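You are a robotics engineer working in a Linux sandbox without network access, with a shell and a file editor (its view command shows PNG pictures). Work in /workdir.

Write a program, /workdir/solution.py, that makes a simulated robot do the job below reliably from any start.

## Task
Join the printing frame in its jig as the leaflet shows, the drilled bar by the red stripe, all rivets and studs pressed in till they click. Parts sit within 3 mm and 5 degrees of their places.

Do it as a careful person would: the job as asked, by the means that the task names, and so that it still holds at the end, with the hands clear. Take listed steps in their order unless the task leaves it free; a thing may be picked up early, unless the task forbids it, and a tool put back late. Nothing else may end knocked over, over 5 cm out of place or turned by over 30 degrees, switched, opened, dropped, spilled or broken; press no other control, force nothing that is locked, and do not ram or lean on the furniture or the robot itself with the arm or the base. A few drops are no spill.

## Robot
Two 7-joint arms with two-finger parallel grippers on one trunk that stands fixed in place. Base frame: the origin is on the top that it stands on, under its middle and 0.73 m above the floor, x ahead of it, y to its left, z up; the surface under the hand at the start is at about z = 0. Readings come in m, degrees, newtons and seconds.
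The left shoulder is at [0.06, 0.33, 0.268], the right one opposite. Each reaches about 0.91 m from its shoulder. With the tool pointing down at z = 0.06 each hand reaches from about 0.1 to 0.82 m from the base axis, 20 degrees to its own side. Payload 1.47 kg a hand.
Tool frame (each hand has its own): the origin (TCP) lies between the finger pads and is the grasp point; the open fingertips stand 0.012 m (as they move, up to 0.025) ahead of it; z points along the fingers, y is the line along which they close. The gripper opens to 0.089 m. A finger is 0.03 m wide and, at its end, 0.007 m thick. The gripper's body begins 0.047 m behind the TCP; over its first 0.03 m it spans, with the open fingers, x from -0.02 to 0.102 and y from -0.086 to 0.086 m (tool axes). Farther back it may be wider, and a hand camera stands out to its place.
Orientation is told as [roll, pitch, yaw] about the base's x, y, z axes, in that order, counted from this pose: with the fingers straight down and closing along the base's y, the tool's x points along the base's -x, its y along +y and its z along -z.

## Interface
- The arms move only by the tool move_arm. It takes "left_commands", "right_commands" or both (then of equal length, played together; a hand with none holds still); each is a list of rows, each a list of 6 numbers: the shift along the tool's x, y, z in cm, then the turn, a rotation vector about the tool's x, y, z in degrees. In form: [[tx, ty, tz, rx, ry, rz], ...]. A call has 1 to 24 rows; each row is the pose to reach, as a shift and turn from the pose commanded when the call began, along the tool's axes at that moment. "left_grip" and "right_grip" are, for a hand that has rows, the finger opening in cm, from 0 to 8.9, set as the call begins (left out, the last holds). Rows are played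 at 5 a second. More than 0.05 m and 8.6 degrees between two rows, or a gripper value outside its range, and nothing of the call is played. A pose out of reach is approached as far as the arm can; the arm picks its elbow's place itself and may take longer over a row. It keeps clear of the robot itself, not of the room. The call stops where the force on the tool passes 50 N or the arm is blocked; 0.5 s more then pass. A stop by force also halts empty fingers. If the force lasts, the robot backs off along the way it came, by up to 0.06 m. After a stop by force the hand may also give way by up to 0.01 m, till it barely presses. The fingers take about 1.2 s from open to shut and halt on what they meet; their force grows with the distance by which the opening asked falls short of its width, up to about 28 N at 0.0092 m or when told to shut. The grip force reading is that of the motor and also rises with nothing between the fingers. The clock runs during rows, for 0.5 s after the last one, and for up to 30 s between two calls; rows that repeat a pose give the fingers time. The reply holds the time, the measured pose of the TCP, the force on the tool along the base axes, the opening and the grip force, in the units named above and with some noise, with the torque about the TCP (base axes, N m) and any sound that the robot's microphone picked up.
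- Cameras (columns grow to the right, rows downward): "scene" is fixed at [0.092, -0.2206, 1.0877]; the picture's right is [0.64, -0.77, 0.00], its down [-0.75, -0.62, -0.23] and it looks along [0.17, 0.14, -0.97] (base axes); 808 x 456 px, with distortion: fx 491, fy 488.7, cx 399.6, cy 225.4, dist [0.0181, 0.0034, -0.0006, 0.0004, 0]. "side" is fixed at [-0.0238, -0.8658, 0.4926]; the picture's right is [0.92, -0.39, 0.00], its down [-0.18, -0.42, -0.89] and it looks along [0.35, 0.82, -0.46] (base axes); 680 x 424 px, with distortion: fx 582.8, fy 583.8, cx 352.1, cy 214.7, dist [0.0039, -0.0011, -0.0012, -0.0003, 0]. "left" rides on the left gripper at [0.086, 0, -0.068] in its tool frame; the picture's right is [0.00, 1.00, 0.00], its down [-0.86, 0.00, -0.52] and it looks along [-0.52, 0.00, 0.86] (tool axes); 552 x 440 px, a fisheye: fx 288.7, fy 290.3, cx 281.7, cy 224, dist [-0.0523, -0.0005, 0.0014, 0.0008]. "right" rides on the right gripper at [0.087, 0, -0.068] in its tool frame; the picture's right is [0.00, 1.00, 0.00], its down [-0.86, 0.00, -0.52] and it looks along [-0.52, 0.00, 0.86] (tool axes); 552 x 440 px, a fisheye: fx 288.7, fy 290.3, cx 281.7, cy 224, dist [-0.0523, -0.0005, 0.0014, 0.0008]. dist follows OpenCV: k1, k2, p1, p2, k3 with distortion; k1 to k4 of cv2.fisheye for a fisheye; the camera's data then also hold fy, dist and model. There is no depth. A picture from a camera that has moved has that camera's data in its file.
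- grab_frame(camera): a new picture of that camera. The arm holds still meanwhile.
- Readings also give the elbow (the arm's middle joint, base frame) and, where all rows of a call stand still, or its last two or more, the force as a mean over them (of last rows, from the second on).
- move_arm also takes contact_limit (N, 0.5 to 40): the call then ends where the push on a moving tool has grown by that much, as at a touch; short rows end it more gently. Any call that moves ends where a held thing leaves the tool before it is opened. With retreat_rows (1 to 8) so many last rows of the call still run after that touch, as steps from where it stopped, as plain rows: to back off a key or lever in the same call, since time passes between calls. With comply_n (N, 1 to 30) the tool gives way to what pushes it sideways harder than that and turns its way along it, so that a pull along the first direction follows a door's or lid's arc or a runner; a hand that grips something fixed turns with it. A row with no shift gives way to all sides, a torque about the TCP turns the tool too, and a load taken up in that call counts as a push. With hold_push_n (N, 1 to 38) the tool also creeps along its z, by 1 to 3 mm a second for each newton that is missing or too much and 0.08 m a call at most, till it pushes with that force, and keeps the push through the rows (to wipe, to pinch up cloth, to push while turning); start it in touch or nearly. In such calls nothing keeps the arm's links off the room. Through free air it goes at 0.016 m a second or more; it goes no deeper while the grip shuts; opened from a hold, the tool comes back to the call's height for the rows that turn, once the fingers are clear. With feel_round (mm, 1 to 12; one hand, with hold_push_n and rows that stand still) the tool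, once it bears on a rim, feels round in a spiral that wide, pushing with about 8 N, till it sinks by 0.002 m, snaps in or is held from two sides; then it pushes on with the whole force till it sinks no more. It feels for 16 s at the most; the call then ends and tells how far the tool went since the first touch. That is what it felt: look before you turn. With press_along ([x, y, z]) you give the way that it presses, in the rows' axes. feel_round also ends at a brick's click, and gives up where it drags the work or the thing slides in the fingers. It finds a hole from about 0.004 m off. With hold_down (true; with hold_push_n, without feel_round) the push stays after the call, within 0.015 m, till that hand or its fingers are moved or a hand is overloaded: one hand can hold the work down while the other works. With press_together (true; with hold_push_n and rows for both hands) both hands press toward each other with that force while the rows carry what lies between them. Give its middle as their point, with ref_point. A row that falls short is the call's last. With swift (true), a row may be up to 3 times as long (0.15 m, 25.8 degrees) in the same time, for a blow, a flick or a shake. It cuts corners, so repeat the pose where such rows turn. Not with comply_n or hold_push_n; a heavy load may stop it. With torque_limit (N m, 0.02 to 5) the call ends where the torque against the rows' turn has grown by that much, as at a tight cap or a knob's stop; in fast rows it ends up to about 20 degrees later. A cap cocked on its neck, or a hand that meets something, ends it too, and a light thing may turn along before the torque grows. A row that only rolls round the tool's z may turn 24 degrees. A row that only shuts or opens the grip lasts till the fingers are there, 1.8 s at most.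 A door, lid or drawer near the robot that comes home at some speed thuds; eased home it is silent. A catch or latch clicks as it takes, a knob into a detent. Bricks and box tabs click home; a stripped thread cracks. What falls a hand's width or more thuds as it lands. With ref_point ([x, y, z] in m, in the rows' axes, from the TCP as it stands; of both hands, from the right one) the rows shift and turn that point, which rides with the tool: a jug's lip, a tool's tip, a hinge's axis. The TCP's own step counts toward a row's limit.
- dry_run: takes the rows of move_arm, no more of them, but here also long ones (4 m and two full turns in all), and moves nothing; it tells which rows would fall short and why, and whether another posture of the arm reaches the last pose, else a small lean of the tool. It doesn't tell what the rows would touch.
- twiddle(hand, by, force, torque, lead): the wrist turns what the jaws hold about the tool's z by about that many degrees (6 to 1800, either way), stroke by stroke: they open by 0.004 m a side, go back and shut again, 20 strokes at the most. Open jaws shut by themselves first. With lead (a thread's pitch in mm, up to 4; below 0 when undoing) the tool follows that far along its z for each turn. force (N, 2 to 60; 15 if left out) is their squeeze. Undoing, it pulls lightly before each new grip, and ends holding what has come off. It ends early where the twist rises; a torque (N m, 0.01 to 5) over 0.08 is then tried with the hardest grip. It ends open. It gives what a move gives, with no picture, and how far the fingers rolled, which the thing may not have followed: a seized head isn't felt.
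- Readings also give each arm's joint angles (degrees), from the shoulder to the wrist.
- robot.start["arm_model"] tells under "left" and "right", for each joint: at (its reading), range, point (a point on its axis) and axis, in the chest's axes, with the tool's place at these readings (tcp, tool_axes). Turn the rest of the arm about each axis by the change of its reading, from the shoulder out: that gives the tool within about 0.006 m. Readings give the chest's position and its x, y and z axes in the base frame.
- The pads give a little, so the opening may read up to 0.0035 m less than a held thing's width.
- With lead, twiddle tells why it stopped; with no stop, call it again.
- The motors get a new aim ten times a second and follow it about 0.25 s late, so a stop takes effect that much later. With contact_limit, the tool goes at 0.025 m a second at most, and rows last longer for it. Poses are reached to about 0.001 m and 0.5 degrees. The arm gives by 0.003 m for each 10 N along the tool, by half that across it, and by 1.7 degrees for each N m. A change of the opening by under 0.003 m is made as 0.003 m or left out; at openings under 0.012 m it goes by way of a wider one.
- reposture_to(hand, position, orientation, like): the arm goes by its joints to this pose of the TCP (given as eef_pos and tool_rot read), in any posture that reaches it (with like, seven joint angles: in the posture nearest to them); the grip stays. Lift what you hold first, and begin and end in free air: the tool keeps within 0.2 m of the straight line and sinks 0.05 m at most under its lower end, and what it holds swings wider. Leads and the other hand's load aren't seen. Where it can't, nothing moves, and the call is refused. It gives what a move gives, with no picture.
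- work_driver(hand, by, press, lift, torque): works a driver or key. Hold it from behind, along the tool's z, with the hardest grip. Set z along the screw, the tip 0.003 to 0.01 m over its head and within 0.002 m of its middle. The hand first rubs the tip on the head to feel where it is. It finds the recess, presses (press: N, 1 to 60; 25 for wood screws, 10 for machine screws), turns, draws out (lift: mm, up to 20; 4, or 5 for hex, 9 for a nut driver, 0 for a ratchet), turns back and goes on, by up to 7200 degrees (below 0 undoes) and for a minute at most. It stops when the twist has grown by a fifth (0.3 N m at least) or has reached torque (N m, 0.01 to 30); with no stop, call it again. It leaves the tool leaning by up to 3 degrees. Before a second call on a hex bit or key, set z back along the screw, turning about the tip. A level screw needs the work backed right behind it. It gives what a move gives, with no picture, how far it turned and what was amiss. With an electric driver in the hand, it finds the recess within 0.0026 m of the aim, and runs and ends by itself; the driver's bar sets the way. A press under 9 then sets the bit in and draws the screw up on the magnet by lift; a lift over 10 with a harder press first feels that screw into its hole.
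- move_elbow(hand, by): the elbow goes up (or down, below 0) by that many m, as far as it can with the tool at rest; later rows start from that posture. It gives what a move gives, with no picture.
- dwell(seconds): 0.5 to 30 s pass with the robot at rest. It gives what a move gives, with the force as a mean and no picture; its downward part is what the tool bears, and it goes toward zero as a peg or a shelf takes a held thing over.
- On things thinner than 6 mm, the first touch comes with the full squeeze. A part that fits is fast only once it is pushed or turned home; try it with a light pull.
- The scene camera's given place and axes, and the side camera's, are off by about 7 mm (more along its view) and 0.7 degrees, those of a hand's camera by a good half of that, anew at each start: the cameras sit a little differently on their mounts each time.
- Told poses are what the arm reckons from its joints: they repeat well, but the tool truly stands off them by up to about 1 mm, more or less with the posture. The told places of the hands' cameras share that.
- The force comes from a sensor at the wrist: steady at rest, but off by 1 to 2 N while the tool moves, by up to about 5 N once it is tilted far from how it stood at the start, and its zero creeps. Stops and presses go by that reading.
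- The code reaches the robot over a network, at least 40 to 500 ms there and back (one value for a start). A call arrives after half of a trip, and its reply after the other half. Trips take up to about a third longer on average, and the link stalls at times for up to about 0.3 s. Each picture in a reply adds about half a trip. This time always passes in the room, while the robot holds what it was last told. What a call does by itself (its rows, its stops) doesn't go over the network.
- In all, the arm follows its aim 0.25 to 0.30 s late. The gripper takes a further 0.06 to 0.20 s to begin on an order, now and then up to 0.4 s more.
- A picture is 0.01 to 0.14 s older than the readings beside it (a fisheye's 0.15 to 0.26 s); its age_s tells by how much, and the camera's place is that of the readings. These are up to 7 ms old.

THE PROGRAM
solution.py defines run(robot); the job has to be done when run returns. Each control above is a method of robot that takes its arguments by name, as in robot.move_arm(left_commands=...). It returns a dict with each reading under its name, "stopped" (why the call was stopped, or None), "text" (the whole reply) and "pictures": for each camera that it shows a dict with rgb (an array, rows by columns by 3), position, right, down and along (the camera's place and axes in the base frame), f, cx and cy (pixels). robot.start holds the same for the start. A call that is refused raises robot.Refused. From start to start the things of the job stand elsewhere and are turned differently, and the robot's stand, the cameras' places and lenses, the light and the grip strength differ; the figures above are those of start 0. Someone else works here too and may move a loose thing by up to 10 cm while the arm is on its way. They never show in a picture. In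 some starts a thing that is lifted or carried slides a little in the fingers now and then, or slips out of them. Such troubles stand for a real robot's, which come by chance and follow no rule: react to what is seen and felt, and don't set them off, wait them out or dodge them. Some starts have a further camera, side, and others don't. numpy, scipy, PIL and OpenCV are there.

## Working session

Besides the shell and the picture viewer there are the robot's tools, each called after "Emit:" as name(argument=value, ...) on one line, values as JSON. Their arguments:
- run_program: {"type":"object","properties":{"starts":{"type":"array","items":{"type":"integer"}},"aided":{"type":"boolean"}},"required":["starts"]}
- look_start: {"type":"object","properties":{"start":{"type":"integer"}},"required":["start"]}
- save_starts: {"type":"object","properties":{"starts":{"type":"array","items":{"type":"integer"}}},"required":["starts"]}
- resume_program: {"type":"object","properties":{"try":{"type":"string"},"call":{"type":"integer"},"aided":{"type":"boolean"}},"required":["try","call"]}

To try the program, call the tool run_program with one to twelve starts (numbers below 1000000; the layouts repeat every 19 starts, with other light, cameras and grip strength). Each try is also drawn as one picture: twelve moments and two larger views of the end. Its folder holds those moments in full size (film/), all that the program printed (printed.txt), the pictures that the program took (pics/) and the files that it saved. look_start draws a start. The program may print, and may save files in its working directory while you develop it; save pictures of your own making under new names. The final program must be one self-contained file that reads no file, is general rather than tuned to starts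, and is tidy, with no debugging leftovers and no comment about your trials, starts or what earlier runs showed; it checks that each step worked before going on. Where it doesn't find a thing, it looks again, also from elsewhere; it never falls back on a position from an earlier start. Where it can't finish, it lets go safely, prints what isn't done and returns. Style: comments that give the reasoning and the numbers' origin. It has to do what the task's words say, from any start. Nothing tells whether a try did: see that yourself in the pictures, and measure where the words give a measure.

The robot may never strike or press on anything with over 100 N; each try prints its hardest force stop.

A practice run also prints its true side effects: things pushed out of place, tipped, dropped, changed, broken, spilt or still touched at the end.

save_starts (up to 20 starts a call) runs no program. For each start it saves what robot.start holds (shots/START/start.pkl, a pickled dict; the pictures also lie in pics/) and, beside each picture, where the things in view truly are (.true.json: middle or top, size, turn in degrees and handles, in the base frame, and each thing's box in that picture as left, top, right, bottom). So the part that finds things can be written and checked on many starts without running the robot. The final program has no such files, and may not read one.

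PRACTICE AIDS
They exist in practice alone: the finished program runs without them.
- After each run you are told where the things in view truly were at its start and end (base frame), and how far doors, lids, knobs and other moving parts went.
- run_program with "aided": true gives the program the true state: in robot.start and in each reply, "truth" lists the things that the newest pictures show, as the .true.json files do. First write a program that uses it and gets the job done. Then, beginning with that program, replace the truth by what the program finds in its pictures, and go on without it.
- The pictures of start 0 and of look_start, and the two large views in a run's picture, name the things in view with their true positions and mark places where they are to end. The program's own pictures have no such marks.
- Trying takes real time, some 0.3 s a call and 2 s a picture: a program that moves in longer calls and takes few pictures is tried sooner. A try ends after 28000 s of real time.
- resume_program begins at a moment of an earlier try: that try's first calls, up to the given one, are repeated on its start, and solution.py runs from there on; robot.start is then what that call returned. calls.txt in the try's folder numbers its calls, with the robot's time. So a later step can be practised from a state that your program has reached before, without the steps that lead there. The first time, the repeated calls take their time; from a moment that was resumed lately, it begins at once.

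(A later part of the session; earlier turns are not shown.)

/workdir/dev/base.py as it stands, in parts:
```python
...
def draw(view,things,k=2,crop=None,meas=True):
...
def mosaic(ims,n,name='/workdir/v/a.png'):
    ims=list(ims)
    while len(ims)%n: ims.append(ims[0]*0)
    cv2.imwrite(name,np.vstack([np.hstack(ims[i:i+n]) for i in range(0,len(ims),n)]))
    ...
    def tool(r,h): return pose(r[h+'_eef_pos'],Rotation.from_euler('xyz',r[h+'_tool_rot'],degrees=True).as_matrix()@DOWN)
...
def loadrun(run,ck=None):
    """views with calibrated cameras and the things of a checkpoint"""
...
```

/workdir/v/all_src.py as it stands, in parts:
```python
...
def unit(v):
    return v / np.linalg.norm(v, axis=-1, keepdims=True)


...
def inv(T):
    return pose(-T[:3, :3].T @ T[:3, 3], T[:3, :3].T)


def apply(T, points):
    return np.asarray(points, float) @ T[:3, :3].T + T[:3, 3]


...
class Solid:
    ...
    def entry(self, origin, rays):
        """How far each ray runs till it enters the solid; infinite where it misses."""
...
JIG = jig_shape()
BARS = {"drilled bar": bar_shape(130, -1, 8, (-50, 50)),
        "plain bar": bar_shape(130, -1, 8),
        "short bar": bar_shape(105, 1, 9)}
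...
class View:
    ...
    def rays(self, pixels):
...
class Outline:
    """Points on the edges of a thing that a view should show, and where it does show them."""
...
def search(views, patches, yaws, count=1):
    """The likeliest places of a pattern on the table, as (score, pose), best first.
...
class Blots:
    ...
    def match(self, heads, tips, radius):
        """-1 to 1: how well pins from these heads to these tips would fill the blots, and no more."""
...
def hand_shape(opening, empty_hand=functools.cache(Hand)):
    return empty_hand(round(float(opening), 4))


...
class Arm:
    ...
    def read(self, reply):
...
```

```bash
cd /workdir && cat src/d_vision.py; cat src/bb_parts.py
```

```text
# ---------------------------------------------------------------------------
# Pictures
# ---------------------------------------------------------------------------

def step(value, low, high):
    return np.clip((value - low) / (high - low), 0, 1)


def tones(colour):
    """A colour's lightness, and its green and its blue against its red. The table's are all 1."""
    r, g, b = np.moveaxis(colour, -1, 0)
    return (r + g + b) / 3, (g + 0.01) / (r + 0.01), (b + 0.01) / (r + 0.01)


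def likeness(colour, material):
    """0 to 1: how much a colour looks like the material."""
    light, green, blue = tones(colour)
    if material == "yellow":
        return step(blue, 0.62, 0.36) * step(green, 0.66, 0.76)
    if material == "red":
        return step(green, 0.68, 0.46)
    if material == "plate":
        return step(blue, 1.06, 1.17)
    if material == "black":
        # Dark and colourless; in deep shade it takes on the tint of what is near.
        grey = np.maximum(step(blue, 0.74, 0.95), 0.7 * step(light, 0.26, 0.14) * step(blue, 0.45, 0.75))
        return step(light, 0.72, 0.45) * grey * (1 - step(blue, 1.12, 1.22) * step(light, 0.3, 0.5))
    if material == "hole":
        return step(light, 0.62, 0.32)
    timber = step(blue, 0.9, 0.76) * step(green, 0.5, 0.62)
    return timber * step(light, 0.3, 0.95) * step(blue, 0.3, 0.42) if material == "wood" else timber


def table_grey(rgb):
    """The table's colour in a wide picture, where it is the commonest nearly grey one."""
    pixels = rgb.reshape(-1, 3)[::5].astype(float)
    light = pixels.mean(1)
    tint = pixels / np.maximum(light, 1)[:, None]
    lit = (light > 90) & (light < 200)
    grey = np.median(tint[lit & (np.abs(tint - 1).max(1) < 0.16)], axis=0)
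    for _ in range(4):
        alike = lit & (np.abs(tint - grey).max(1) < 0.04)
        grey = np.median(tint[alike], axis=0)
    return grey * np.median(light[alike])


class Camera:
    """What is learnt about a hand's camera: its colour cast, and its pose in the tool's frame.

    The place that is told with a picture only serves as a first guess. After that the camera is
    taken to ride on the tool's own reading, which is what the moves are counted from.
    """

    def __init__(self, picture, tool):
        self.grey = table_grey(picture["rgb"]).astype(np.float32)
        axes = np.column_stack([picture["right"], picture["down"], picture["along"]])
        self.mount = inv(tool) @ pose(picture["position"], Rotation.from_matrix(axes).as_matrix())


class View:
    """A picture of a hand's fisheye camera, with the tool's pose and opening at that time."""

    def __init__(self, camera, picture, tool, opening):
        self.camera, self.tool, self.opening = camera, tool, opening
        self.slip = np.eye(4)  # the arm's own error in this posture, where it has been found
        self.focal = np.array([picture["f"], picture["fy"]])
        self.centre = np.array([picture["cx"], picture["cy"]])
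        self.lens = np.r_[picture["dist"][::-1], 1]
        rgb = np.asarray(picture["rgb"], np.float32)
        self.colour = cv2.GaussianBlur(rgb, (0, 0), 0.8) / camera.grey
        self.held = []  # what the fingers held
        self.maps, self.masked_for = {}, None

    @property
    def T(self):
        return self.tool @ self.camera.mount @ self.slip

    def project(self, points):
        local = apply(inv(self.T), points)
        radius = np.hypot(local[..., 0], local[..., 1]) + 1e-12
        off_axis = np.arctan2(radius, local[..., 2])
        scale = off_axis * np.polyval(self.lens, off_axis ** 2) / radius
        return self.centre + self.focal * local[..., :2] * scale[..., None]

    def rays(self, pixels):
        flat = (np.asarray(pixels, float) - self.centre) / self.focal
        radius = np.linalg.norm(flat, axis=-1) + 1e-12
        off_axis = radius
        for _ in range(6):
            off_axis = radius / np.polyval(self.lens, np.minimum(off_axis, 1.5) ** 2)
        local = np.concatenate([flat * (np.sin(off_axis) / radius)[..., None], np.cos(off_axis)[..., None]], -1)
        return local @ self.T[:3, :3].T

    def sample(self, image, pixels):
        """The image at these pixels, interpolated."""
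        count = pixels[..., 0].size
        grid = np.zeros((count // 1024 + 1, 1024, 2), np.float32)
        grid.reshape(-1, 2)[:count] = pixels.reshape(-1, 2)
        values = cv2.remap(image, grid, None, cv2.INTER_LINEAR)
        return values.reshape((-1,) + image.shape[2:])[:count].reshape(pixels.shape[:-1] + image.shape[2:])

    def map(self, material):
        if material not in self.maps:
            self.maps[material] = likeness(self.colour, material).astype(np.float32)
        return self.maps[material]

    def clear(self):
        """1 where the picture shows the room, 0 on the gripper and outside the lens's circle."""
        if self.masked_for is not self.camera.mount:
            self.masked_for = self.camera.mount
            height, width = self.colour.shape[:2]
            pixels = np.mgrid[:width:2, :height:2].T + 0.5
            gripper = Thing("gripper", gripper_shape(self.opening, with_camera=False), self.tool)
            free = np.isinf(self.cast(pixels.reshape(-1, 2), [gripper])[0]).reshape(pixels.shape[:2])
            free &= np.linalg.norm(pixels - self.centre, axis=2) < 280
            mask = cv2.resize(free.astype(np.uint8), (width, height), interpolation=cv2.INTER_NEAREST)
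            mask[[0, -1]] = mask[:, [0, -1]] = 0
            self.maps["clear"] = cv2.erode(mask, np.ones((5, 5), np.uint8)).astype(np.float32)
        return self.maps["clear"]

    def sees(self, points):
        return self.sample(self.clear(), self.project(points)) > 0.5

    def cast(self, pixels, things):
        """Distance and material of what the models put at each pixel."""
        rays = self.rays(pixels)
        depth, material = np.full(len(rays), np.inf), np.full(len(rays), "", object)
        for thing in things:
            origin, local = apply(inv(thing.T), self.T[:3, 3]), rays @ thing.T[:3, :3]
            for solid in thing.solids:
                t = solid.entry(origin, local)
                material[t < depth] = solid.material
                depth = np.minimum(depth, t)
        return depth, material


# ---------------------------------------------------------------------------
# Fitting shapes to pictures by their edges
# ---------------------------------------------------------------------------

class Outline:
    """Points on the edges of a thing that a view should show, and where it does show them."""

    SPACING = 3.0  # pixels

    def __init__(self, view, thing, others=(), masked=True):
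        self.view, self.thing = view, thing
        eye = apply(inv(thing.T), view.T[:3, 3])
        parts = [self.points_of(k, solid, eye) for k, solid in enumerate(thing.solids)]
        self.local, along, inward, self.crease, self.lit, self.solid, self.edge = map(np.concatenate, zip(*parts))
        world = apply(thing.T, self.local)
        self.pixel = view.project(world)
        tangent = unit(view.project(apply(thing.T, self.local + 1e-4 * along)) - self.pixel + 1e-12)
        self.normal = tangent[:, ::-1] * [1, -1]
        inner = view.project(apply(thing.T, self.local + 1e-4 * inward)) - self.pixel
        self.normal *= np.where((inner * self.normal).sum(1) > 0, -1, 1)[:, None]
        self.material = np.array([solid.material for solid in thing.solids], object)[self.solid]
        seam = np.zeros(len(world), bool)
        for k, solid in enumerate(thing.solids):
            seam |= (self.solid != k) & (self.material == solid.material) & (solid.gap(self.local) < 0.05 * MM)
        self.keep(~seam & (view.sees(world) | (not masked)))
        # An edge counts where nothing hides it and another material lies beyond it.
        things = [thing, *others, *view.held]
        distance = np.linalg.norm(apply(thing.T, self.local) - view.T[:3, 3], axis=1)
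        front, _ = view.cast(self.pixel, things)
        _, inside = view.cast(self.pixel - 1.5 * self.normal, things)
        behind, outside = view.cast(self.pixel + 1.5 * self.normal, things)
        open_beyond = (outside != self.material) & (behind > distance - 4 * MM)
        # The dim sides of wood can't be told from a wooden board behind them.
        lost = (self.material == "wood") & ~self.lit & (view.sample(view.map("timber"), self.pixel + 4 * self.normal) > 0.5)
        self.keep((front > distance - 1.5 * MM) & (inside == self.material) & (self.crease | open_beyond) & ~lost)

    def points_of(self, number, solid, eye):
        facing = solid.planes[:, :3] @ eye + solid.planes[:, 3] > 0
        first, second = facing[solid.edges[:, 2]], facing[solid.edges[:, 3]]
        # Wood has too little contrast in its outline alone. Its upper faces are lit best, so the
        # sharp edges between those and the sides show as well.
        normals = solid.planes[solid.edges[:, 2:], :3]
        rise = normals @ self.thing.T[2, :3]
        lit = ((rise > 0.75) & np.column_stack([first, second])).any(1) & (solid.material == "wood")
        crease = first & second & lit
        chosen = np.flatnonzero((first != second) | crease)
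        a, b = solid.corners[solid.edges[chosen, 0]], solid.corners[solid.edges[chosen, 1]]
        length = np.linalg.norm(np.subtract(*self.view.project(apply(self.thing.T, [a, b]))), axis=1)
        count = np.clip(np.round(length / self.SPACING), 1, 60).astype(int)
        index = np.repeat(np.arange(len(chosen)), count)
        share = (np.arange(len(index)) - np.repeat(np.cumsum(count) - count, count) + 0.5) / count[index]
        local = a[index] + share[:, None] * (b - a)[index]
        edge = chosen[index]
        lower_face = normals[edge, rise[edge].argmin(1)]
        inward = np.where(crease[edge, None], -lower_face, unit(solid.middle - local))
        return local, unit(b - a)[index], inward, crease[edge], lit[edge], np.full(len(edge), number), edge

    def keep(self, mask):
        for name in ("local", "crease", "lit", "solid", "edge", "pixel", "normal", "material"):
            setattr(self, name, getattr(self, name)[mask])

    def measure(self, reach):
        """Searches `reach` pixels to both sides for the real edges: their offset and how sure it is."""
        steps = np.arange(-reach - 3, reach + 3.1, 0.5)
        tangent = self.normal[:, ::-1] * [1, -1]
        line = self.pixel[:, None] + steps[:, None] * self.normal[:, None]
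        colour = np.mean([self.view.sample(self.view.colour, line + side * tangent[:, None])
                          for side in (-1, 0, 1)], axis=0)
        change = colour[:, 4:-8] - colour[:, 8:-4]  # inside minus outside, a pixel to each side
        slope = np.linalg.norm(change, axis=2)
        inside, outside = colour[:, 2:-10], colour[:, 10:-2]
        dimming = change.mean(2) / (colour[:, 6:-6].mean(2) + 0.15)
        strength = np.zeros_like(slope)
        for material in set(self.material):
            rows = self.material == material
            name = "timber" if material == "wood" else material
            strength[rows] = np.maximum(likeness(inside[rows], name) - likeness(outside[rows], name), 0)
        strength *= step(slope / (colour[:, 6:-6].mean(2) + 0.15), 0.03, 0.25)
        # Lit wood also ends where it gets darker, and black where it gets lighter, bluer or browner.
        shaded = self.lit[:, None] * step(dimming, 0.02, 0.25) * likeness(inside, "timber")
        bluer = 0.5 * (likeness(outside, "plate") - likeness(inside, "plate"))
        lighter = likeness(inside, "black") * np.maximum(step(-dimming, 0.1, 0.5), bluer)
        light, _, blue = tones(inside)
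        browner = 0.6 * step(blue - tones(outside)[2], 0.1, 0.4) * step(light, 0.72, 0.45) * step(abs(blue - 0.9), 0.25, 0.13)
        black = (self.material == "black")[:, None]
        strength = np.max([strength, shaded, black * lighter, black * browner], axis=0)
        # The edge lies where the colour changes fastest; of several, the nearer is likelier.
        peak = (slope[:, 1:-1] >= slope[:, :-2]) & (slope[:, 1:-1] > slope[:, 2:])
        places = steps[7:-7]
        best = (peak * np.sqrt(strength[:, 1:-1]) * np.exp(-(places / reach) ** 2)).argmax(1)
        rows = np.arange(len(best))
        before, here, after = (slope[rows, best + k] for k in range(3))
        self.offset = places[best] + np.clip(0.25 * (before - after) / (before - 2 * here + after - 1e-9), -0.25, 0.25)
        self.sure = peak[rows, best] * step(strength[rows, best + 1], 0.02, 0.4)
        self.found = self.pixel + self.offset[:, None] * self.normal
        return self

    def errors(self):
        """Offsets of the found edges as things stand now, and their change as a point moves."""
        world = apply(self.thing.T, self.local)
        pixel = self.view.project(world)
        rate = np.column_stack([((self.view.project(world + 1e-5 * axis) - pixel) * self.normal).sum(1) / 1e-5
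                                for axis in (X, Y, Z)])
        return ((self.found - pixel) * self.normal).sum(1), rate, world

    def weights(self, error, reach):
        return self.sure / (1 + (error / max(0.6, 0.25 * reach)) ** 2) ** 2

    def hits(self):
        return self.sure * np.exp(-(self.offset / 1.3) ** 2)


# How far a thing may be off along and about x, y and z (m, rad) when its fit begins.
HELD = 1e-6
FLAT = np.array([0.01, 0.01, HELD, HELD, HELD, 0.1])  # it can only have slid on what it lies on
FREE = np.array([0.01, 0.01, 0.01, 0.3, 0.3, 0.3])


def fit(thing, views, spread=FREE, reaches=(6, 4, 3, 3), others=(), axes=np.eye(3)):
    """The thing, moved along and about these axes till its edges match those in the views."""
    thing, total = thing.at(thing.T), np.zeros(6)
    for reach in reaches:
        outlines = [Outline(view, thing, others).measure(reach) for view in views]
        for _ in range(3):
            H, g = np.diag(1 / spread ** 2), -total / spread ** 2
            for outline in outlines:
                error, rate, world = outline.errors()
                J = np.hstack([rate @ axes, np.cross(world - thing.position, rate) @ axes])
                weighted = J.T * outline.weights(error, reach)
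                H, g = H + weighted @ J, g + weighted @ error
            change = np.linalg.solve(H, g)
            total += change
            frame = pose(thing.position, axes)
            thing.T = frame @ nudge(change) @ inv(frame) @ thing.T
    return thing


def support(thing, views, others=(), where=None):
    """The share of the thing's visible edge points at which the views do show an edge."""
    hits = []
    for view in views:
        outline = Outline(view, thing, others).measure(3)
        hits.append(outline.hits() if where is None else outline.hits()[where(outline)])
    hits = np.concatenate(hits)
    return hits.sum() / (len(hits) + 10)


def best_fit(guesses, views, spread, reaches, others, axes=np.eye(3), enough=0.7):
    """The best supported of the fits that begin at these guesses, and its support."""
    best, most = None, -1
    for guess in guesses:
        thing = fit(guess, views, spread, reaches, others, axes)
        share = support(thing, views, others)
        if share > most + 0.03:
            best, most = thing, share
        if most > enough:
            break
    return best, most


def calibrate(camera, views, jig):
    """Finds how the camera sits on the hand, and the jig's pose, from pictures of the jig.

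    The fingers, which are in every picture, tell where the camera is; the jig, seen from several
    sides, tells how it is turned. Each picture may be off by the arm's own error.
    """
    spread = np.r_[[3 * MM] * 2, 5 * MM, [0.006] * 3, 10 * FLAT, np.tile([0.5 * MM] * 3 + [0.002] * 3, len(views))]
    total = np.zeros(len(spread))
    for reach in (16, 12, 8, 6, 4, 3, 3):
        outlines = []
        for k, view in enumerate(views):
            fingers = Thing("fingers", finger_shape(view.opening), view.tool)
            tips = Outline(view, fingers, masked=False)
            tips.keep(tips.local[:, 2] > fingertip(view.opening) - 22 * MM)
            outlines += [(k, tips.measure(reach)), (k, Outline(view, jig).measure(reach))]
        for _ in range(3):
            H, g = np.diag(1 / spread ** 2), -total / spread ** 2
            for k, outline in outlines:
                view, on_jig = outline.view, outline.thing is jig
                slip, view.slip = view.slip, view.slip if on_jig else np.eye(4)
                error, rate, world = outline.errors()
                turned_rate = rate @ view.T[:3, :3]
                J = np.zeros((len(error), len(spread)))
                J[:, :6] = -np.hstack([turned_rate, np.cross(apply(inv(view.T), world), turned_rate)])
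                view.slip = slip
                if on_jig:
                    rate = rate @ jig.T[:3, :3]
                    J[:, 6:12] = np.hstack([rate, np.cross(outline.local, rate)])
                    J[:, 12 + 6 * k:18 + 6 * k] = J[:, :6]
                weighted = J.T * outline.weights(error, reach)
                H, g = H + weighted @ J, g + weighted @ error
            change = np.linalg.solve(H, g)
            total += change
            camera.mount = camera.mount @ nudge(change[:6])
            jig.T = jig.T @ nudge(change[6:12])
            for k, view in enumerate(views):
                view.slip = view.slip @ nudge(change[12 + 6 * k:18 + 6 * k])


def finger_shape(opening):
    """Pad, blade and rib of the fingers' ends, in the tool's frame, as the hand's camera shows them."""
    half, tip = opening / 2 / MM, fingertip(opening) / MM
    return [box((-wide, wide), (side * (half + inner), side * (half + outer)), (tip - 40, tip - short), "black")
            for wide, inner, outer, short in ((13.9, 0.1, 2, 2), (16.4, 2, 7, 3.2), (8.4, 7, 13.9, 12.3))
            for side in (-1, 1)]


def gripper_shape(opening, with_camera=True):
    """The gripper in the tool's frame, from the manual's figures and the pictures of it."""
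    half, tip = opening / 2 / MM, fingertip(opening) / MM
    solids = [Solid([(x, y, -47) for x in (-20, 20) for y in (-50, 50)]
                    + [(x, y, -77) for x in (-22, 22) for y in (-56, 56)]
                    + [(x, y, -150) for x in (-39, 39) for y in (-45, 45)], "gripper")]
    for side in (-1, 1):
        solids.append(box((-15, 15), (side * half, side * (half + 7)), (tip - 40, tip), "gripper"))
        solids.append(Solid([(x, side * (half + y), tip - z) for x in (-8, 8)
                             for y, z in ((7, 12), (14, 12), (7, 40), (14, 40))], "gripper"))
        solids.append(Solid([(x, side * (half + y), tip - z) for x in (-16, 16)
                             for y, z in ((0, 40), (17, 39), (34, 56), (36, 66))]
                            + [(x, side * y, -70) for x in (-16, 16) for y in (10, 60)], "gripper"))
    if with_camera:
        solids.append(box((68, 110), (-18, 18), (-98, -50), "gripper"))
        solids.append(Solid([(x, y, z) for y in (-8, 8)
                             for x, z in ((30, -150), (30, -125), (80, -80), (100, -95))], "gripper"))
    return solids


# Sizes in mm, measured in calibrated pictures and by touch.
# The jig: its x runs along the long bars, and the red stripe lies toward +y. Eight yellow stops
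# with a lead-in stand 1.3 mm clear of the frame, which is 260 x 210 mm.
PLATE = 12
TIMBER = 9  # the board on which the bars are laid out


def jig_shape():
    solids = [box((-149.7, 149.7), (-124.8, 124.8), (0, PLATE), "plate"),
              box((-70.2, 70.2), (111, 121.3), (PLATE, PLATE + 0.3), "red", True)]
    section = [(1.3, PLATE), (10.9, PLATE), (10.9, 30), (3.7, 30), (1.3, 26.3)]
    for i, j in itertools.product((-1, 1), repeat=2):
        solids.append(Solid([(i * x, j * (105 + y), z) for x in (93.5, 128.9) for y, z in section], "yellow"))
        solids.append(Solid([(i * (130 + x), j * y, z) for y in (68.6, 103.8) for x, z in section], "yellow"))
    return solids


def hole(x, y, z, radius=4):
    return turned([(z - 0.05, radius), (z + 0.05, radius)], "hole", (x, y), True)


def bar_shape(half, tongue_side, bore, drilled=()):
    """A bar as it lies in the frame: 26 mm wide, 24 mm high, with a half lap at each end."""
    solids = [box((26.6 - half, half - 26.6), (-13, 13), (-12, 12), "wood")]
    for end in (-1, 1):
        faces = (tongue_side * 0.1, tongue_side * 12)
        solids.append(box((end * (half - 26.6), end * half), (-13, 13), faces, "wood"))
        solids += [hole(end * (half - 13), 0, z, bore / 2) for z in faces]
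    return solids + [hole(x, 0, z) for x in drilled for z in (-12, 12)]


def pin_shape(material, head, length):
    """A rivet or stud: its origin lies under the head, and its shank points along -z."""
    return [turned(head, material), turned([(0, 3.8), (2.3 - length, 3.8), (-length, 2.45)], material)]


def pin_size(pin):
    """The width of a pin's head and the length of its shank."""
    return 2 * pin.solids[0].corners[:, 0].max(), -pin.solids[1].corners[:, 2].min()


def half_length(bar):
    return np.abs(bar.solids[1].corners[:, 0]).max()


JIG = jig_shape()
BARS = {"drilled bar": bar_shape(130, -1, 8, (-50, 50)),
        "plain bar": bar_shape(130, -1, 8),
        "short bar": bar_shape(105, 1, 9)}
BOARD_HOLES = [(x, y, 33) for x in (-30, 30) for y in (-65, 0, 65)]
RIVET_BOARD = [box((-70, 70), (-110, 110), (0, 9), "timber"), box((-50, 50), (-90, 90), (9, 33), "wood"),
               *(hole(*at) for at in BOARD_HOLES)]
PINS = {"rivet": pin_shape("black", [(0, 7.85), (8.7, 7.85), (9.7, 7.25)], 21),
        "stud": pin_shape("red", [(0, 9.9), (11.3, 9.9), (19.6, 5.9)], 14)}
HEAD_MIDDLE = 5 * MM
DROOP = {"rivet": 12, "stud": 0}  # degrees by which a lying pin's shank points down
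# The leaflet stands like an easel; its origin is the middle of its foot, and it leans toward +y.
LEAFLET = [Solid([(x, y, z) for x in (-210, 210) for y, z in ((0, 0), (138, 265), (192, 0))], "paper")]
```

```bash
cd /workdir && cat src/a_geom.py src/b_shapes.py; cat dev/base.py dev/rec.py dev/sum.sh; ls runs | tail -30
```

```text
import collections
import contextlib
import functools
import itertools
import re

import cv2
import numpy as np
from scipy.spatial import ConvexHull
from scipy.spatial.transform import Rotation

MM = 0.001
X, Y, Z = np.eye(3)
DOWN = np.diag([-1.0, 1.0, -1.0])  # tool axes at roll = pitch = yaw = 0


# ---------------------------------------------------------------------------
# Poses: 4 x 4 matrices in the base frame, in metres and degrees
# ---------------------------------------------------------------------------

def unit(v):
    return v / np.linalg.norm(v, axis=-1, keepdims=True)


def rot(axis, degrees):
    return Rotation.from_rotvec(unit(np.asarray(axis, float)) * np.radians(degrees)).as_matrix()


def pose(position=(0, 0, 0), axes=np.eye(3)):
    T = np.eye(4)
    T[:3, :3], T[:3, 3] = axes, position
    return T


def inv(T):
    return pose(-T[:3, :3].T @ T[:3, 3], T[:3, :3].T)


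def apply(T, points):
    return np.asarray(points, float) @ T[:3, :3].T + T[:3, 3]


def nudge(twist):
    """The pose for a shift (m) and a rotation vector (rad)."""
    return pose(twist[:3], Rotation.from_rotvec(twist[3:]).as_matrix())


def shifted(T, by):
    return pose(T[:3, 3] + by, T[:3, :3])


def between(A, B, share):
    turn = Rotation.from_matrix(A[:3, :3].T @ B[:3, :3]).as_rotvec()
    return pose(A[:3, 3] + share * (B[:3, 3] - A[:3, 3]),
                A[:3, :3] @ Rotation.from_rotvec(share * turn).as_matrix())


def apart(A, B):
    """Distance and angle between two poses."""
    return (np.linalg.norm(A[:3, 3] - B[:3, 3]),
            np.degrees(Rotation.from_matrix(A[:3, :3].T @ B[:3, :3]).magnitude()))


def angle(a, b):
    return np.degrees(np.arccos(np.clip(unit(a) @ unit(b), -1, 1)))


def axes_from(z, y):
    """Right-handed axes with this z, and with y as near to the given one as may be."""
    z = unit(np.asarray(z, float))
    x = unit(np.cross(y, z))
    return np.column_stack([x, np.cross(z, x), z])


def upright(x, y, z, yaw):
    return pose((x, y, z), rot(Z, yaw))


def looking_down(position, yaw, pitch=0.0):
    return pose(position, rot(Z, yaw) @ rot(Y, pitch) @ DOWN)


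# ---------------------------------------------------------------------------
# Shapes: every thing is a few convex solids
# ---------------------------------------------------------------------------

class Solid:
    """A convex body of one material. A marking (hole, stripe) takes up no room."""

    def __init__(self, corners_mm, material, marking=False):
        self.corners, self.material, self.marking = np.array(corners_mm, float) * MM, material, marking
        hull = ConvexHull(self.corners)
        _, first, face = np.unique(np.round(hull.equations, 6) + 0.0, axis=0,
                                   return_index=True, return_inverse=True)
        self.planes, face = hull.equations[first], face.ravel()
        # An edge: its two corners and the two faces that meet in it.
        self.edges = np.array([(*np.delete(triangle, k), face[i], face[other])
                               for i, triangle in enumerate(hull.simplices)
                               for k, other in enumerate(hull.neighbors[i]) if face[i] < face[other]])
        self.middle = self.corners.mean(0)
        self.radius = np.linalg.norm(self.corners - self.middle, axis=1).max()

    def entry(self, origin, rays):
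        """How far each ray runs till it enters the solid; infinite where it misses."""
        result = np.full(len(rays), np.inf)
        offset = self.middle - origin
        near = offset @ offset - (rays @ offset) ** 2 < self.radius ** 2
        if near.any():
            slope = rays[near] @ self.planes[:, :3].T
            t = -(self.planes[:, :3] @ origin + self.planes[:, 3]) / np.where(slope == 0, 1e-12, slope)
            enter, leave = np.where(slope < 0, t, 0).max(1), np.where(slope >= 0, t, np.inf).min(1)
            result[near] = np.where(enter < leave, enter, np.inf)
        return result

    def gap(self, points):
        """Distance from the solid, negative inside; beside its edges somewhat too small."""
        return (points @ self.planes[:, :3].T + self.planes[:, 3]).max(-1)


def box(xs, ys, zs, material, marking=False):
    return Solid(list(itertools.product(xs, ys, zs)), material, marking)


def turned(profile, material, at=(0, 0), marking=False):
    """A body of revolution about z from (z, radius) pairs."""
    around = np.radians(np.arange(0, 360, 15))
    return Solid([(at[0] + r * np.cos(a), at[1] + r * np.sin(a), z) for z, r in profile for a in around],
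                 material, marking)


class Thing:
    """A shape at a pose."""

    def __init__(self, kind, solids, T):
        self.kind, self.solids, self.T = kind, solids, T

    @property
    def position(self):
        return self.T[:3, 3]

    def at(self, T):
        return Thing(self.kind, self.solids, T)

    def corners(self):
        return apply(self.T, np.vstack([solid.corners for solid in self.solids if not solid.marking]))

    def gap(self, points):
        local = apply(inv(self.T), points)
        return np.min([solid.gap(local) for solid in self.solids if not solid.marking], axis=0)


def fingertip(opening):
    """How far the fingertips stand ahead of the TCP: they swing on links 55 mm long."""
    return np.sqrt(0.055 ** 2 - (opening / 2 - 0.009) ** 2) - 0.0299
import sys,pickle,glob,json,os,time
_s=''.join(open(f).read() for f in sorted(glob.glob('/workdir/src/[a-y]*.py'))); open('/workdir/v/all_src.py','w').write(_s); exec(compile(_s,'/workdir/v/all_src.py','exec'))
np.set_printoptions(precision=4,suppress=True,linewidth=170)
def draw(view,things,k=2,crop=None,meas=True):
    im=np.clip(view.colour[:,:,::-1]*150,0,255).astype(np.uint8); im=cv2.resize(im,None,fx=k,fy=k,interpolation=cv2.INTER_CUBIC)
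    for t in things:
        o=Outline(view,t,[u for u in things if u is not t]).measure(3)
        for p,h in zip(o.pixel,o.hits()):
            cv2.circle(im,tuple(np.round(((p+0.5)*k-0.5)*16).astype(int)),16,(0,255,0) if h>0.4 else (255,0,255),-1,cv2.LINE_AA,4)
    cs,_=cv2.findContours(cv2.resize(view.clear(),None,fx=k,fy=k).astype(np.uint8),cv2.RETR_LIST,cv2.CHAIN_APPROX_NONE); cv2.drawContours(im,cs,-1,(255,128,0),1)
    if crop is not None:
        P,s=crop; c=(view.project(np.array(P))+0.5)*k; im=cv2.getRectSubPix(im,(s,s),(float(c[0]),float(c[1])))
    return im
def mosaic(ims,n,name='/workdir/v/a.png'):
    ims=list(ims)
    while len(ims)%n: ims.append(ims[0]*0)
    cv2.imwrite(name,np.vstack([np.hstack(ims[i:i+n]) for i in range(0,len(ims),n)]))
def dimfit(groups,fn,par,free,reaches=(8,6,4,3,3,3),cams=True):
    """groups: list of (thing, freedom, views, others); fits poses, camera mounts and shape parameters"""
    cl=list({id(v.camera):v.camera for g in groups for v in g[2]}.values()) if cams else []
    n=len(free)+6*len(groups)+6*len(cl)
    for reach in reaches:
        base=fn(**par); D=[[ (b.corners-a.corners)/0.01 for a,b in zip(base,fn(**{**par,k:par[k]+0.01}))] for k in free]
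        H=np.zeros((n,n)); g=np.zeros(n); E=[]
        for gi,(t,fr,views,oth) in enumerate(groups):
            t.solids=base
            for v in views:
                o=Outline(v,t,oth).measure(reach)
                if not len(o.local): continue
                e,rate,w=o.errors(); J=np.zeros((len(e),n)); rl=rate@t.T[:3,:3]
                for si,s in enumerate(base):
                    m=o.solid==si
                    if not m.any(): continue
                    i0,i1=s.edges[o.edge[m],0],s.edges[o.edge[m],1]
                    f=(np.linalg.norm(o.local[m]-s.corners[i0],axis=1)/np.linalg.norm(s.corners[i1]-s.corners[i0],axis=1))[:,None]
                    for k in range(len(free)): J[m,k]=((D[k][si][i0]*(1-f)+D[k][si][i1]*f)*rl[m]).sum(1)
                a=len(free)+6*gi; J[:,a:a+6]=np.hstack([rl,np.cross(o.local,rl)])*np.array(fr)
                if cams:
                    a=len(free)+6*len(groups)+6*[id(c) for c in cl].index(id(v.camera)); rc=rate@v.T[:3,:3]
                    J[:,a:a+6]=-np.hstack([rc,np.cross(apply(inv(v.T),w),rc)])
                W=o.weights(e,reach); H+=(J.T*W)@J; g+=(J.T*W)@e; E+=list(o.hits())
        H+=np.diag(np.r_[[0.3]*len(free),([4e4]*3+[100]*3)*(len(groups)+len(cl))]); x=np.linalg.solve(H,g)
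        for k,name in enumerate(free): par[name]+=x[k]
        for gi,G in enumerate(groups): a=len(free)+6*gi; G[0].T=G[0].T@nudge(x[a:a+6])
        for ci,c in enumerate(cl): a=len(free)+6*len(groups)+6*ci; c.mount=c.mount@nudge(x[a:a+6])
    for G in groups: G[0].solids=fn(**par)
    print('hits %.2f'%np.mean(E),{k:round(float(v),2) for k,v in par.items()})
    return par
def tw(T): return np.r_[T[:3,3]*1000,Rotation.from_matrix(T[:3,:3]).as_rotvec(degrees=True)].round(2)
def load(run):
    D=pickle.load(open(glob.glob(f'/workdir/runs/{run}log.pkl' if run.endswith('/') else f'/workdir/runs/{run}*/log.pkl')[0],'rb')); st=D['start']
    def tool(r,h): return pose(r[h+'_eef_pos'],Rotation.from_euler('xyz',r[h+'_tool_rot'],degrees=True).as_matrix()@DOWN)
    C={h:Camera(st['pictures'][h],tool(st,h)) for h in ('left','right')}; V=[]
    for l in D['log']:
        h=l['cam']; p=dict(l['pic']); p['rgb']=cv2.imdecode(p['rgb'],1)
        if h not in C: V.append(p); continue
        v=View(C[h],p,tool(l['read'],h),l['read'][h+'_width']); v.hand=h; v.truth=l['truth']; v.read=l['read']; v.n=l['n']; V.append(v)
    return st,C,V
def loadcal(n,run='007'):
    st,C,V=load(f'{run}_start{n}'); M,JT=pickle.load(open('/workdir/v/mounts.pkl','rb'))[n]
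    for h in C: C[h].mount=M[h]
    return st,[v for v in V if v.hand=='left'],[v for v in V if v.hand=='right'],JT
SH={**BARS,**PINS,'jig':JIG,'board':RIVET_BOARD,'leaflet':LEAFLET}
def loadrun(run,ck=None):
    """views with calibrated cameras and the things of a checkpoint"""
    d=f'/workdir/runs/{run}' if run.endswith('/') else glob.glob(f'/workdir/runs/{run}*')[0]; st,C,V=load(run)
    cks=sorted(glob.glob(d+'/ck_*.pkl'),key=lambda f:int(f.split('_')[-1][:-4]))
    K=pickle.load(open(cks[-1] if ck is None else f'{d}/ck_{ck}.pkl' if isinstance(ck,int) else ck,'rb'))
    for h in C: C[h].mount=K['arms'][h].get('told_mount',np.eye(4))@K['arms'][h]['mount']
    up=lambda t: None if t is None else BACK_OF_TABLE if t=='back' else Thing(t[0],SH[t[0]],t[1])
    sc=Scene(); sc.jig,sc.board,sc.leaflet=up(K['jig']),up(K['board']),up(K['leaflet']); sc.loose=[up(t) for t in K['loose']]; sc.built={k:up(t) for k,t in K['built'].items()}
    return st,V,sc
def note(*a): print(*a)
class Fake:
    class Refused(Exception): pass
    def __init__(s,n): s.start=pickle.load(open(f'/workdir/shots/{n}/start.pkl','rb'))
def fakejob(n):
    job=Job(Fake(n)); sc=job.scene
    tr=json.load(open(glob.glob(f'/workdir/shots/{n}/**/*scene.true.json',recursive=True)[0]))['things']
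    for f in glob.glob(f'/workdir/shots/{n}/**/*.true.json',recursive=True):
        tr+=[t for t in json.load(open(f))['things'] if not any(t['centre']==u['centre'] for u in tr)]
    job.truth=tr
    for t in tr:
        T=upright(*t['centre'][:2],0,t['yaw'])
        if 'jig' in t['name']: sc.jig=Thing('jig',JIG,T)
        if 'leaflet' in t['name']: sc.leaflet=Thing('leaflet',LEAFLET,T@pose((0,-0.096,0)))
        if 'rivet board' in t['name']: sc.board=Thing('board',RIVET_BOARD,T)
    for a in (job.left,job.right):
        T=looking_down((0.33,0.44*a.side,0.26),120*a.side); q=a.linkage.postures(T); a.q=q[a.strain(q).argmin()]; a.T=a.aim=T
    return job
def ckjob(run,ck):
    """a Job at a checkpoint, with both arms parked"""
    st,V,sc=loadrun(run,ck); F=Fake.__new__(Fake); F.start=st; job=Job(F); vars(job.scene).update(vars(sc))
    for a in job.arms:
        T=looking_down((0.33,0.44*a.side,0.26),120*a.side); q=a.linkage.postures(T); a.q=q[a.strain(q).argmin()]; a.T=a.aim=T
    return job,V


import pickle as _pk, time as _tm
class Recorder:
    """Development only: logs calls and keeps the pictures."""
    def __init__(s, robot, quiet=False):
        s.r=robot; s.start=robot.start; s.Refused=robot.Refused; s.log=[]; s.n=0; s.last=robot.start; s.t0=_tm.time(); s.lines=[]; s.quiet=quiet
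    def say(s,*a):
        s.lines.append(' '.join(str(x) for x in a))
        if not s.quiet: print(*a)
    def __getattr__(s, name):
        def f(**kw):
            try: r=getattr(s.r,name)(**kw)
            except s.Refused as e:
                s.say('  [refused %s: %s]'%(name,e)); raise
            s.n+=1
            if name=='grab_frame':
                c=kw['camera']; p=dict(r['pictures'][c]); p['rgb']=cv2.imencode('.png',p['rgb'])[1]
                s.log.append(dict(n=s.n,cam=c,pic=p,truth=r.get('truth'),read={k:v for k,v in s.last.items() if k not in('pictures','text','truth','arm_model')}))
                s.say('  [%d picture %d %s]'%(s.n,len(s.log)-1,c))
            elif 'left_eef_pos' in r:
                s.last=r; h=kw.get('hand') or ('left' if 'left_commands' in kw else 'right')
                extra=[l.replace('the force on the tool changed by as much as was asked; the commanded pose now lies on the row\'s line, as far along as the tool got','touch') for l in r['text'].split('\n') if not re.match(r'(t:|left_|right_|chest|left joints|right joints)',l)]
                opt={k:(np.round(v,2).tolist()) for k,v in kw.items() if k not in('hand','position','orientation','left_commands','right_commands','like')}
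                dq=' dq=%.0f'%np.abs(np.array(kw['like'])-r[h+'_joint angles']).max() if 'like' in kw else ''
                s.say('  [%d %s %s t=%.0f/%.0f p=%s r=%s F=%s w=%.1f/%.0f q=%s%s %s %s]'%(s.n,name[:4],h[0],r['t'],_tm.time()-s.t0,np.round(np.array(r[h+'_eef_pos'])*1000,1).tolist(),r[h+'_tool_rot'],r[h+'_ft_force'],r[h+'_width']*1000,r[h+'_finger_force'],np.round(r[h+'_joint angles']).astype(int).tolist(),dq,opt or '',' | '.join(extra)))
            return r
        return f
    def save(s):
        _pk.dump(dict(start=s.start,log=s.log),open('log.pkl','wb')); open('trace.txt','w').write('\n'.join(s.lines)+'\n')


def tw(T): return np.r_[T[:3,3]*1000,Rotation.from_matrix(T[:3,:3]).as_rotvec(degrees=True)].round(1).tolist()
def note(*a): REC.say('  #',REC.n,*a)
_SH={**BARS,**PINS,'jig':JIG,'board':RIVET_BOARD,'leaflet':LEAFLET}
def checkpoint(job,tag):
    pk=lambda t: None if t is None else (t.kind,t.T) if t is not BACK_OF_TABLE else 'back'
    sc=job.scene
    st=dict(jig=pk(sc.jig),board=pk(sc.board),leaflet=pk(sc.leaflet),loose=[pk(t) for t in sc.loose],built={k:pk(t) for k,t in sc.built.items()},
        arms={a.name:dict(mount=a.camera.mount,grey=a.camera.grey,aim=a.aim,load=pk(a.load),tries=a.tries) for a in job.arms},
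        job=dict(done=job.done,attempts=job.attempts-collections.Counter([tag]),leads=job.leads,bearings={k:[] for k in job.bearings},in_doubt=job.in_doubt,closed_up=job.closed_up,misses=job.misses,tried=job.tried),n=REC.n)
    _pk.dump(st,open('ck_%d.pkl'%REC.n,'wb')); note('=====',tag,job.attempts[tag],'t=%.0f'%REC.last['t'])
def restore(job,st):
    up=lambda t: None if t is None else BACK_OF_TABLE if t=='back' else Thing(t[0],_SH[t[0]],t[1])
    sc=job.scene; sc.jig,sc.board,sc.leaflet=up(st['jig']),up(st['board']),up(st['leaflet']); sc.loose=[up(t) for t in st['loose']]; sc.built={k:up(t) for k,t in st['built'].items()}
    for a in job.arms:
        d=st['arms'][a.name]; a.camera.mount,a.camera.grey,a.aim,a.load,a.tries=d.get('told_mount',np.eye(4))@d['mount'],d['grey'],d['aim'],up(d['load']),d.get('tries',0)
    vars(job).update(st.get('job',{})); REC.n=st.get('n',0)
_run=run
def run(robot):
    global REC
    REC=Recorder(robot,True)
    try: go(REC)
    except Exception:
        import traceback; REC.say(traceback.format_exc()); raise
    finally: REC.save()
go=_run
_line=Arm.line
def line(self,T,*a,**k):
    r=_line(self,T,*a,**k); REC.lines[-1]+=' err=%s'%np.r_[(self.T[:3,3]-self.aim[:3,3])*1000,Rotation.from_matrix(self.T[:3,:3]@self.aim[:3,:3].T).as_rotvec(degrees=True)].round(1).tolist(); return r
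Arm.line=line
# usage: sum.sh run-prefix
for d in /workdir/runs/$1*; do echo "== $d"; grep "TROUBLE\|Traceback\|Error\|lay down\| drag \|refused\|heard: thud" $d/trace.txt | sed 's/.*heard: thud.*/  THUD/' | cut -c1-150; tail -1 $d/printed.txt; done
014_start5
014_start6
015_start38
015_start39
015_start40
015_start41
015_start43
015_start44
015_start45
015_start46
015_start47
015_start50
015_start52
015_start53
016_start39
016_start40
016_start45
017_start45
018_start54
018_start55
018_start56
018_start57
018_start58
018_start59
018_start60
018_start61
018_start62
018_start63
018_start64
018_start65
```

```bash
cd /workdir && cat > dev/t_sight.py <<'E'
exec(open('dev/base.py').read())
rows=[]
for run in sorted(glob.glob('runs/018*'))+sorted(glob.glob('runs/017*')):
    name=run.split('/')[-1]+'/'
    try: st,V,sc=loadrun(name)
    except Exception as e: print(name,e); continue
    L=open(run+'/trace.txt').read().split('\n'); pic=None; step_=None; inhand=False
    for l in L:
        m=re.match(r'  \[\d+ picture (\d+)',l)
        if m: pic=int(m.group(1)); inhand=False
        if '=====' in l: step_=l
        if ' in hand ' in l: inhand=True
        m=re.search(r'# \d+ jig .*support ([\d.]+)',l)
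        if m and inhand and ('rivet' in step_ or 'stud' in step_):
            v=V[pic]; pts=apply(sc.jig.T,[s.middle+[0,0,0.009] for s in JIG[2:]])
            eye=v.camera.mount; rays=unit(apply(inv(v.tool),pts)-eye[:3,3])
            free=np.all([np.isinf(s.entry(eye[:3,3],rays)) for s in hand_shape(0.016).thing.solids[:-2]],axis=0)
            n=(free&(rays@eye[:3,2]>np.cos(np.radians(45)))).sum()
            rows.append((int(n),float(m.group(1)),len(Outline(v,sc.jig,list(sc.built.values())).local),round(v.tool[2,2],2),name,pic))
for r in sorted(rows): print(r)
E
python dev/t_sight.py 2>&1 | tail -90
```

```text
(0, 0.0, 15, np.float64(-0.24), '018_start61/', 48)
(0, 0.0, 15, np.float64(-0.24), '018_start61/', 52)
(0, 0.76, 47, np.float64(-0.41), '018_start54/', 48)
(0, 0.77, 50, np.float64(-0.41), '018_start57/', 70)
(0, 0.78, 52, np.float64(-0.41), '018_start62/', 48)
(0, 0.78, 53, np.float64(-0.41), '018_start60/', 62)
(0, 0.78, 53, np.float64(-0.41), '018_start61/', 60)
(0, 0.78, 65, np.float64(-0.41), '018_start56/', 81)
(0, 0.8, 53, np.float64(-0.41), '018_start55/', 48)
(1, 0.47, 63, np.float64(-1.0), '018_start65/', 81)
(1, 0.68, 166, np.float64(-1.0), '018_start60/', 41)
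(1, 0.72, 68, np.float64(-0.41), '018_start62/', 70)
(1, 0.73, 77, np.float64(-0.41), '018_start61/', 74)
(1, 0.77, 64, np.float64(-0.41), '018_start55/', 70)
(1, 0.77, 64, np.float64(-0.41), '018_start58/', 48)
(1, 0.77, 65, np.float64(-0.41), '018_start56/', 48)
(1, 0.78, 66, np.float64(-0.41), '018_start65/', 52)
(1, 0.79, 184, np.float64(-1.0), '018_start56/', 88)
(2, 0.44, 137, np.float64(-1.0), '018_start63/', 48)
(2, 0.58, 136, np.float64(-1.0), '018_start64/', 51)
(2, 0.59, 98, np.float64(-1.0), '018_start58/', 84)
(2, 0.6, 177, np.float64(-1.0), '018_start64/', 58)
(2, 0.62, 88, np.float64(-1.0), '018_start62/', 77)
(2, 0.66, 35, np.float64(-0.93), '018_start60/', 55)
(2, 0.66, 359, np.float64(-1.0), '018_start59/', 76)
(2, 0.67, 302, np.float64(-1.0), '018_start57/', 77)
(2, 0.68, 98, np.float64(-0.41), '018_start63/', 66)
(2, 0.69, 130, np.float64(-0.24), '017_start45/', 15)
(2, 0.7, 277, np.float64(-1.0), '018_start63/', 41)
(2, 0.71, 72, np.float64(-0.4), '018_start57/', 52)
(2, 0.71, 87, np.float64(-0.41), '018_start58/', 70)
(2, 0.71, 258, np.float64(-1.0), '018_start65/', 41)
(2, 0.71, 264, np.float64(-1.0), '018_start54/', 41)
(2, 0.72, 130, np.float64(-1.0), '018_start55/', 84)
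(2, 0.72, 247, np.float64(-1.0), '018_start63/', 73)
(2, 0.73, 285, np.float64(-1.0), '018_start58/', 41)
(2, 0.74, 76, np.float64(-0.41), '018_start56/', 59)
(2, 0.74, 227, np.float64(-1.0), '018_start58/', 77)
(2, 0.75, 81, np.float64(-0.41), '018_start57/', 59)
(2, 0.76, 80, np.float64(-0.41), '018_start62/', 59)
(2, 0.78, 54, np.float64(-1.0), '018_start56/', 95)
(2, 0.79, 191, np.float64(-1.0), '018_start60/', 69)
(2, 0.8, 74, np.float64(-0.94), '018_start60/', 48)
(2, 0.8, 267, np.float64(-1.0), '018_start65/', 88)
(2, 0.82, 173, np.float64(-1.0), '018_start64/', 72)
(3, 0.53, 155, np.float64(-0.41), '018_start55/', 59)
(3, 0.58, 160, np.float64(-0.41), '018_start58/', 55)
(3, 0.59, 160, np.float64(-0.41), '018_start59/', 58)
(3, 0.62, 148, np.float64(-0.4), '018_start63/', 55)
(3, 0.63, 157, np.float64(-0.41), '018_start65/', 63)
(3, 0.63, 172, np.float64(-0.41), '018_start61/', 67)
(3, 0.64, 109, np.float64(-0.41), '018_start65/', 74)
(3, 0.67, 99, np.float64(-0.41), '018_start54/', 55)
(3, 0.68, 348, np.float64(-1.0), '018_start57/', 84)
(3, 0.7, 260, np.float64(-1.0), '018_start61/', 81)
(3, 0.72, 182, np.float64(-1.0), '018_start61/', 41)
(3, 0.77, 130, np.float64(-1.0), '018_start59/', 83)
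(3, 0.82, 89, np.float64(-1.0), '018_start62/', 84)
(3, 0.82, 90, np.float64(-1.0), '018_start60/', 76)
(3, 0.83, 186, np.float64(-1.0), '018_start55/', 77)
(3, 0.84, 91, np.float64(-1.0), '018_start61/', 88)
(4, 0.51, 114, np.float64(-0.93), '018_start59/', 48)
(4, 0.63, 118, np.float64(-0.41), '018_start59/', 69)
(4, 0.69, 315, np.float64(-1.0), '018_start59/', 41)
(4, 0.76, 315, np.float64(-1.0), '018_start55/', 41)
(5, 0.66, 383, np.float64(-1.0), '018_start64/', 41)
(5, 0.77, 367, np.float64(-1.0), '018_start57/', 41)
(6, 0.49, 192, np.float64(-0.41), '018_start64/', 65)
(6, 0.74, 395, np.float64(-1.0), '018_start64/', 79)
(6, 0.75, 272, np.float64(-0.24), '018_start56/', 41)
(7, 0.71, 409, np.float64(-1.0), '018_start63/', 80)
(8, 0.71, 393, np.float64(-0.94), '018_start62/', 41)
```

```bash
cd /workdir && sed -i 's/pts=apply(sc.jig.T,\[s.middle+\[0,0,0.009\] for s in JIG\[2:\]\])/pts=apply(sc.jig.T,np.vstack([s.corners[s.corners[:,2]>0.029] for s in JIG[2:]]))/; s/np.radians(45)/np.radians(50)/' dev/t_sight.py && python dev/t_sight.py 2>&1 | head -30
```

```text
(2, 0.77, 64, np.float64(-0.41), '018_start55/', 70)
(2, 0.77, 64, np.float64(-0.41), '018_start58/', 48)
(2, 0.77, 65, np.float64(-0.41), '018_start56/', 48)
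(2, 0.78, 53, np.float64(-0.41), '018_start60/', 62)
(2, 0.78, 53, np.float64(-0.41), '018_start61/', 60)
(2, 0.78, 65, np.float64(-0.41), '018_start56/', 81)
(3, 0.0, 15, np.float64(-0.24), '018_start61/', 48)
(3, 0.0, 15, np.float64(-0.24), '018_start61/', 52)
(3, 0.76, 47, np.float64(-0.41), '018_start54/', 48)
(3, 0.77, 50, np.float64(-0.41), '018_start57/', 70)
(3, 0.78, 52, np.float64(-0.41), '018_start62/', 48)
(3, 0.8, 53, np.float64(-0.41), '018_start55/', 48)
(5, 0.72, 68, np.float64(-0.41), '018_start62/', 70)
(6, 0.47, 63, np.float64(-1.0), '018_start65/', 81)
(6, 0.73, 77, np.float64(-0.41), '018_start61/', 74)
(6, 0.74, 76, np.float64(-0.41), '018_start56/', 59)
(6, 0.76, 80, np.float64(-0.41), '018_start62/', 59)
(7, 0.44, 137, np.float64(-1.0), '018_start63/', 48)
(7, 0.6, 177, np.float64(-1.0), '018_start64/', 58)
(7, 0.69, 130, np.float64(-0.24), '017_start45/', 15)
(7, 0.71, 72, np.float64(-0.4), '018_start57/', 52)
(7, 0.78, 66, np.float64(-0.41), '018_start65/', 52)
(8, 0.58, 136, np.float64(-1.0), '018_start64/', 51)
(8, 0.66, 35, np.float64(-0.93), '018_start60/', 55)
(8, 0.67, 302, np.float64(-1.0), '018_start57/', 77)
(8, 0.7, 277, np.float64(-1.0), '018_start63/', 41)
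(8, 0.71, 264, np.float64(-1.0), '018_start54/', 41)
(8, 0.8, 74, np.float64(-0.94), '018_start60/', 48)
(8, 0.82, 173, np.float64(-1.0), '018_start64/', 72)
(9, 0.67, 99, np.float64(-0.41), '018_start54/', 55)
```

```bash
cd /workdir && cat > dev/t_s2.py <<'E'
exec(open('dev/base.py').read())
ims=[]
for name,pic in (('018_start61/',48),('018_start61/',60),('018_start65/',81),('018_start63/',48)):
    st,V,sc=loadrun(name); ims.append(draw(V[pic],[sc.jig]+[t for t in sc.built.values() if t.kind in BARS],k=1))
mosaic(ims,2)
E
python dev/t_s2.py
```

```text
(no output)
```

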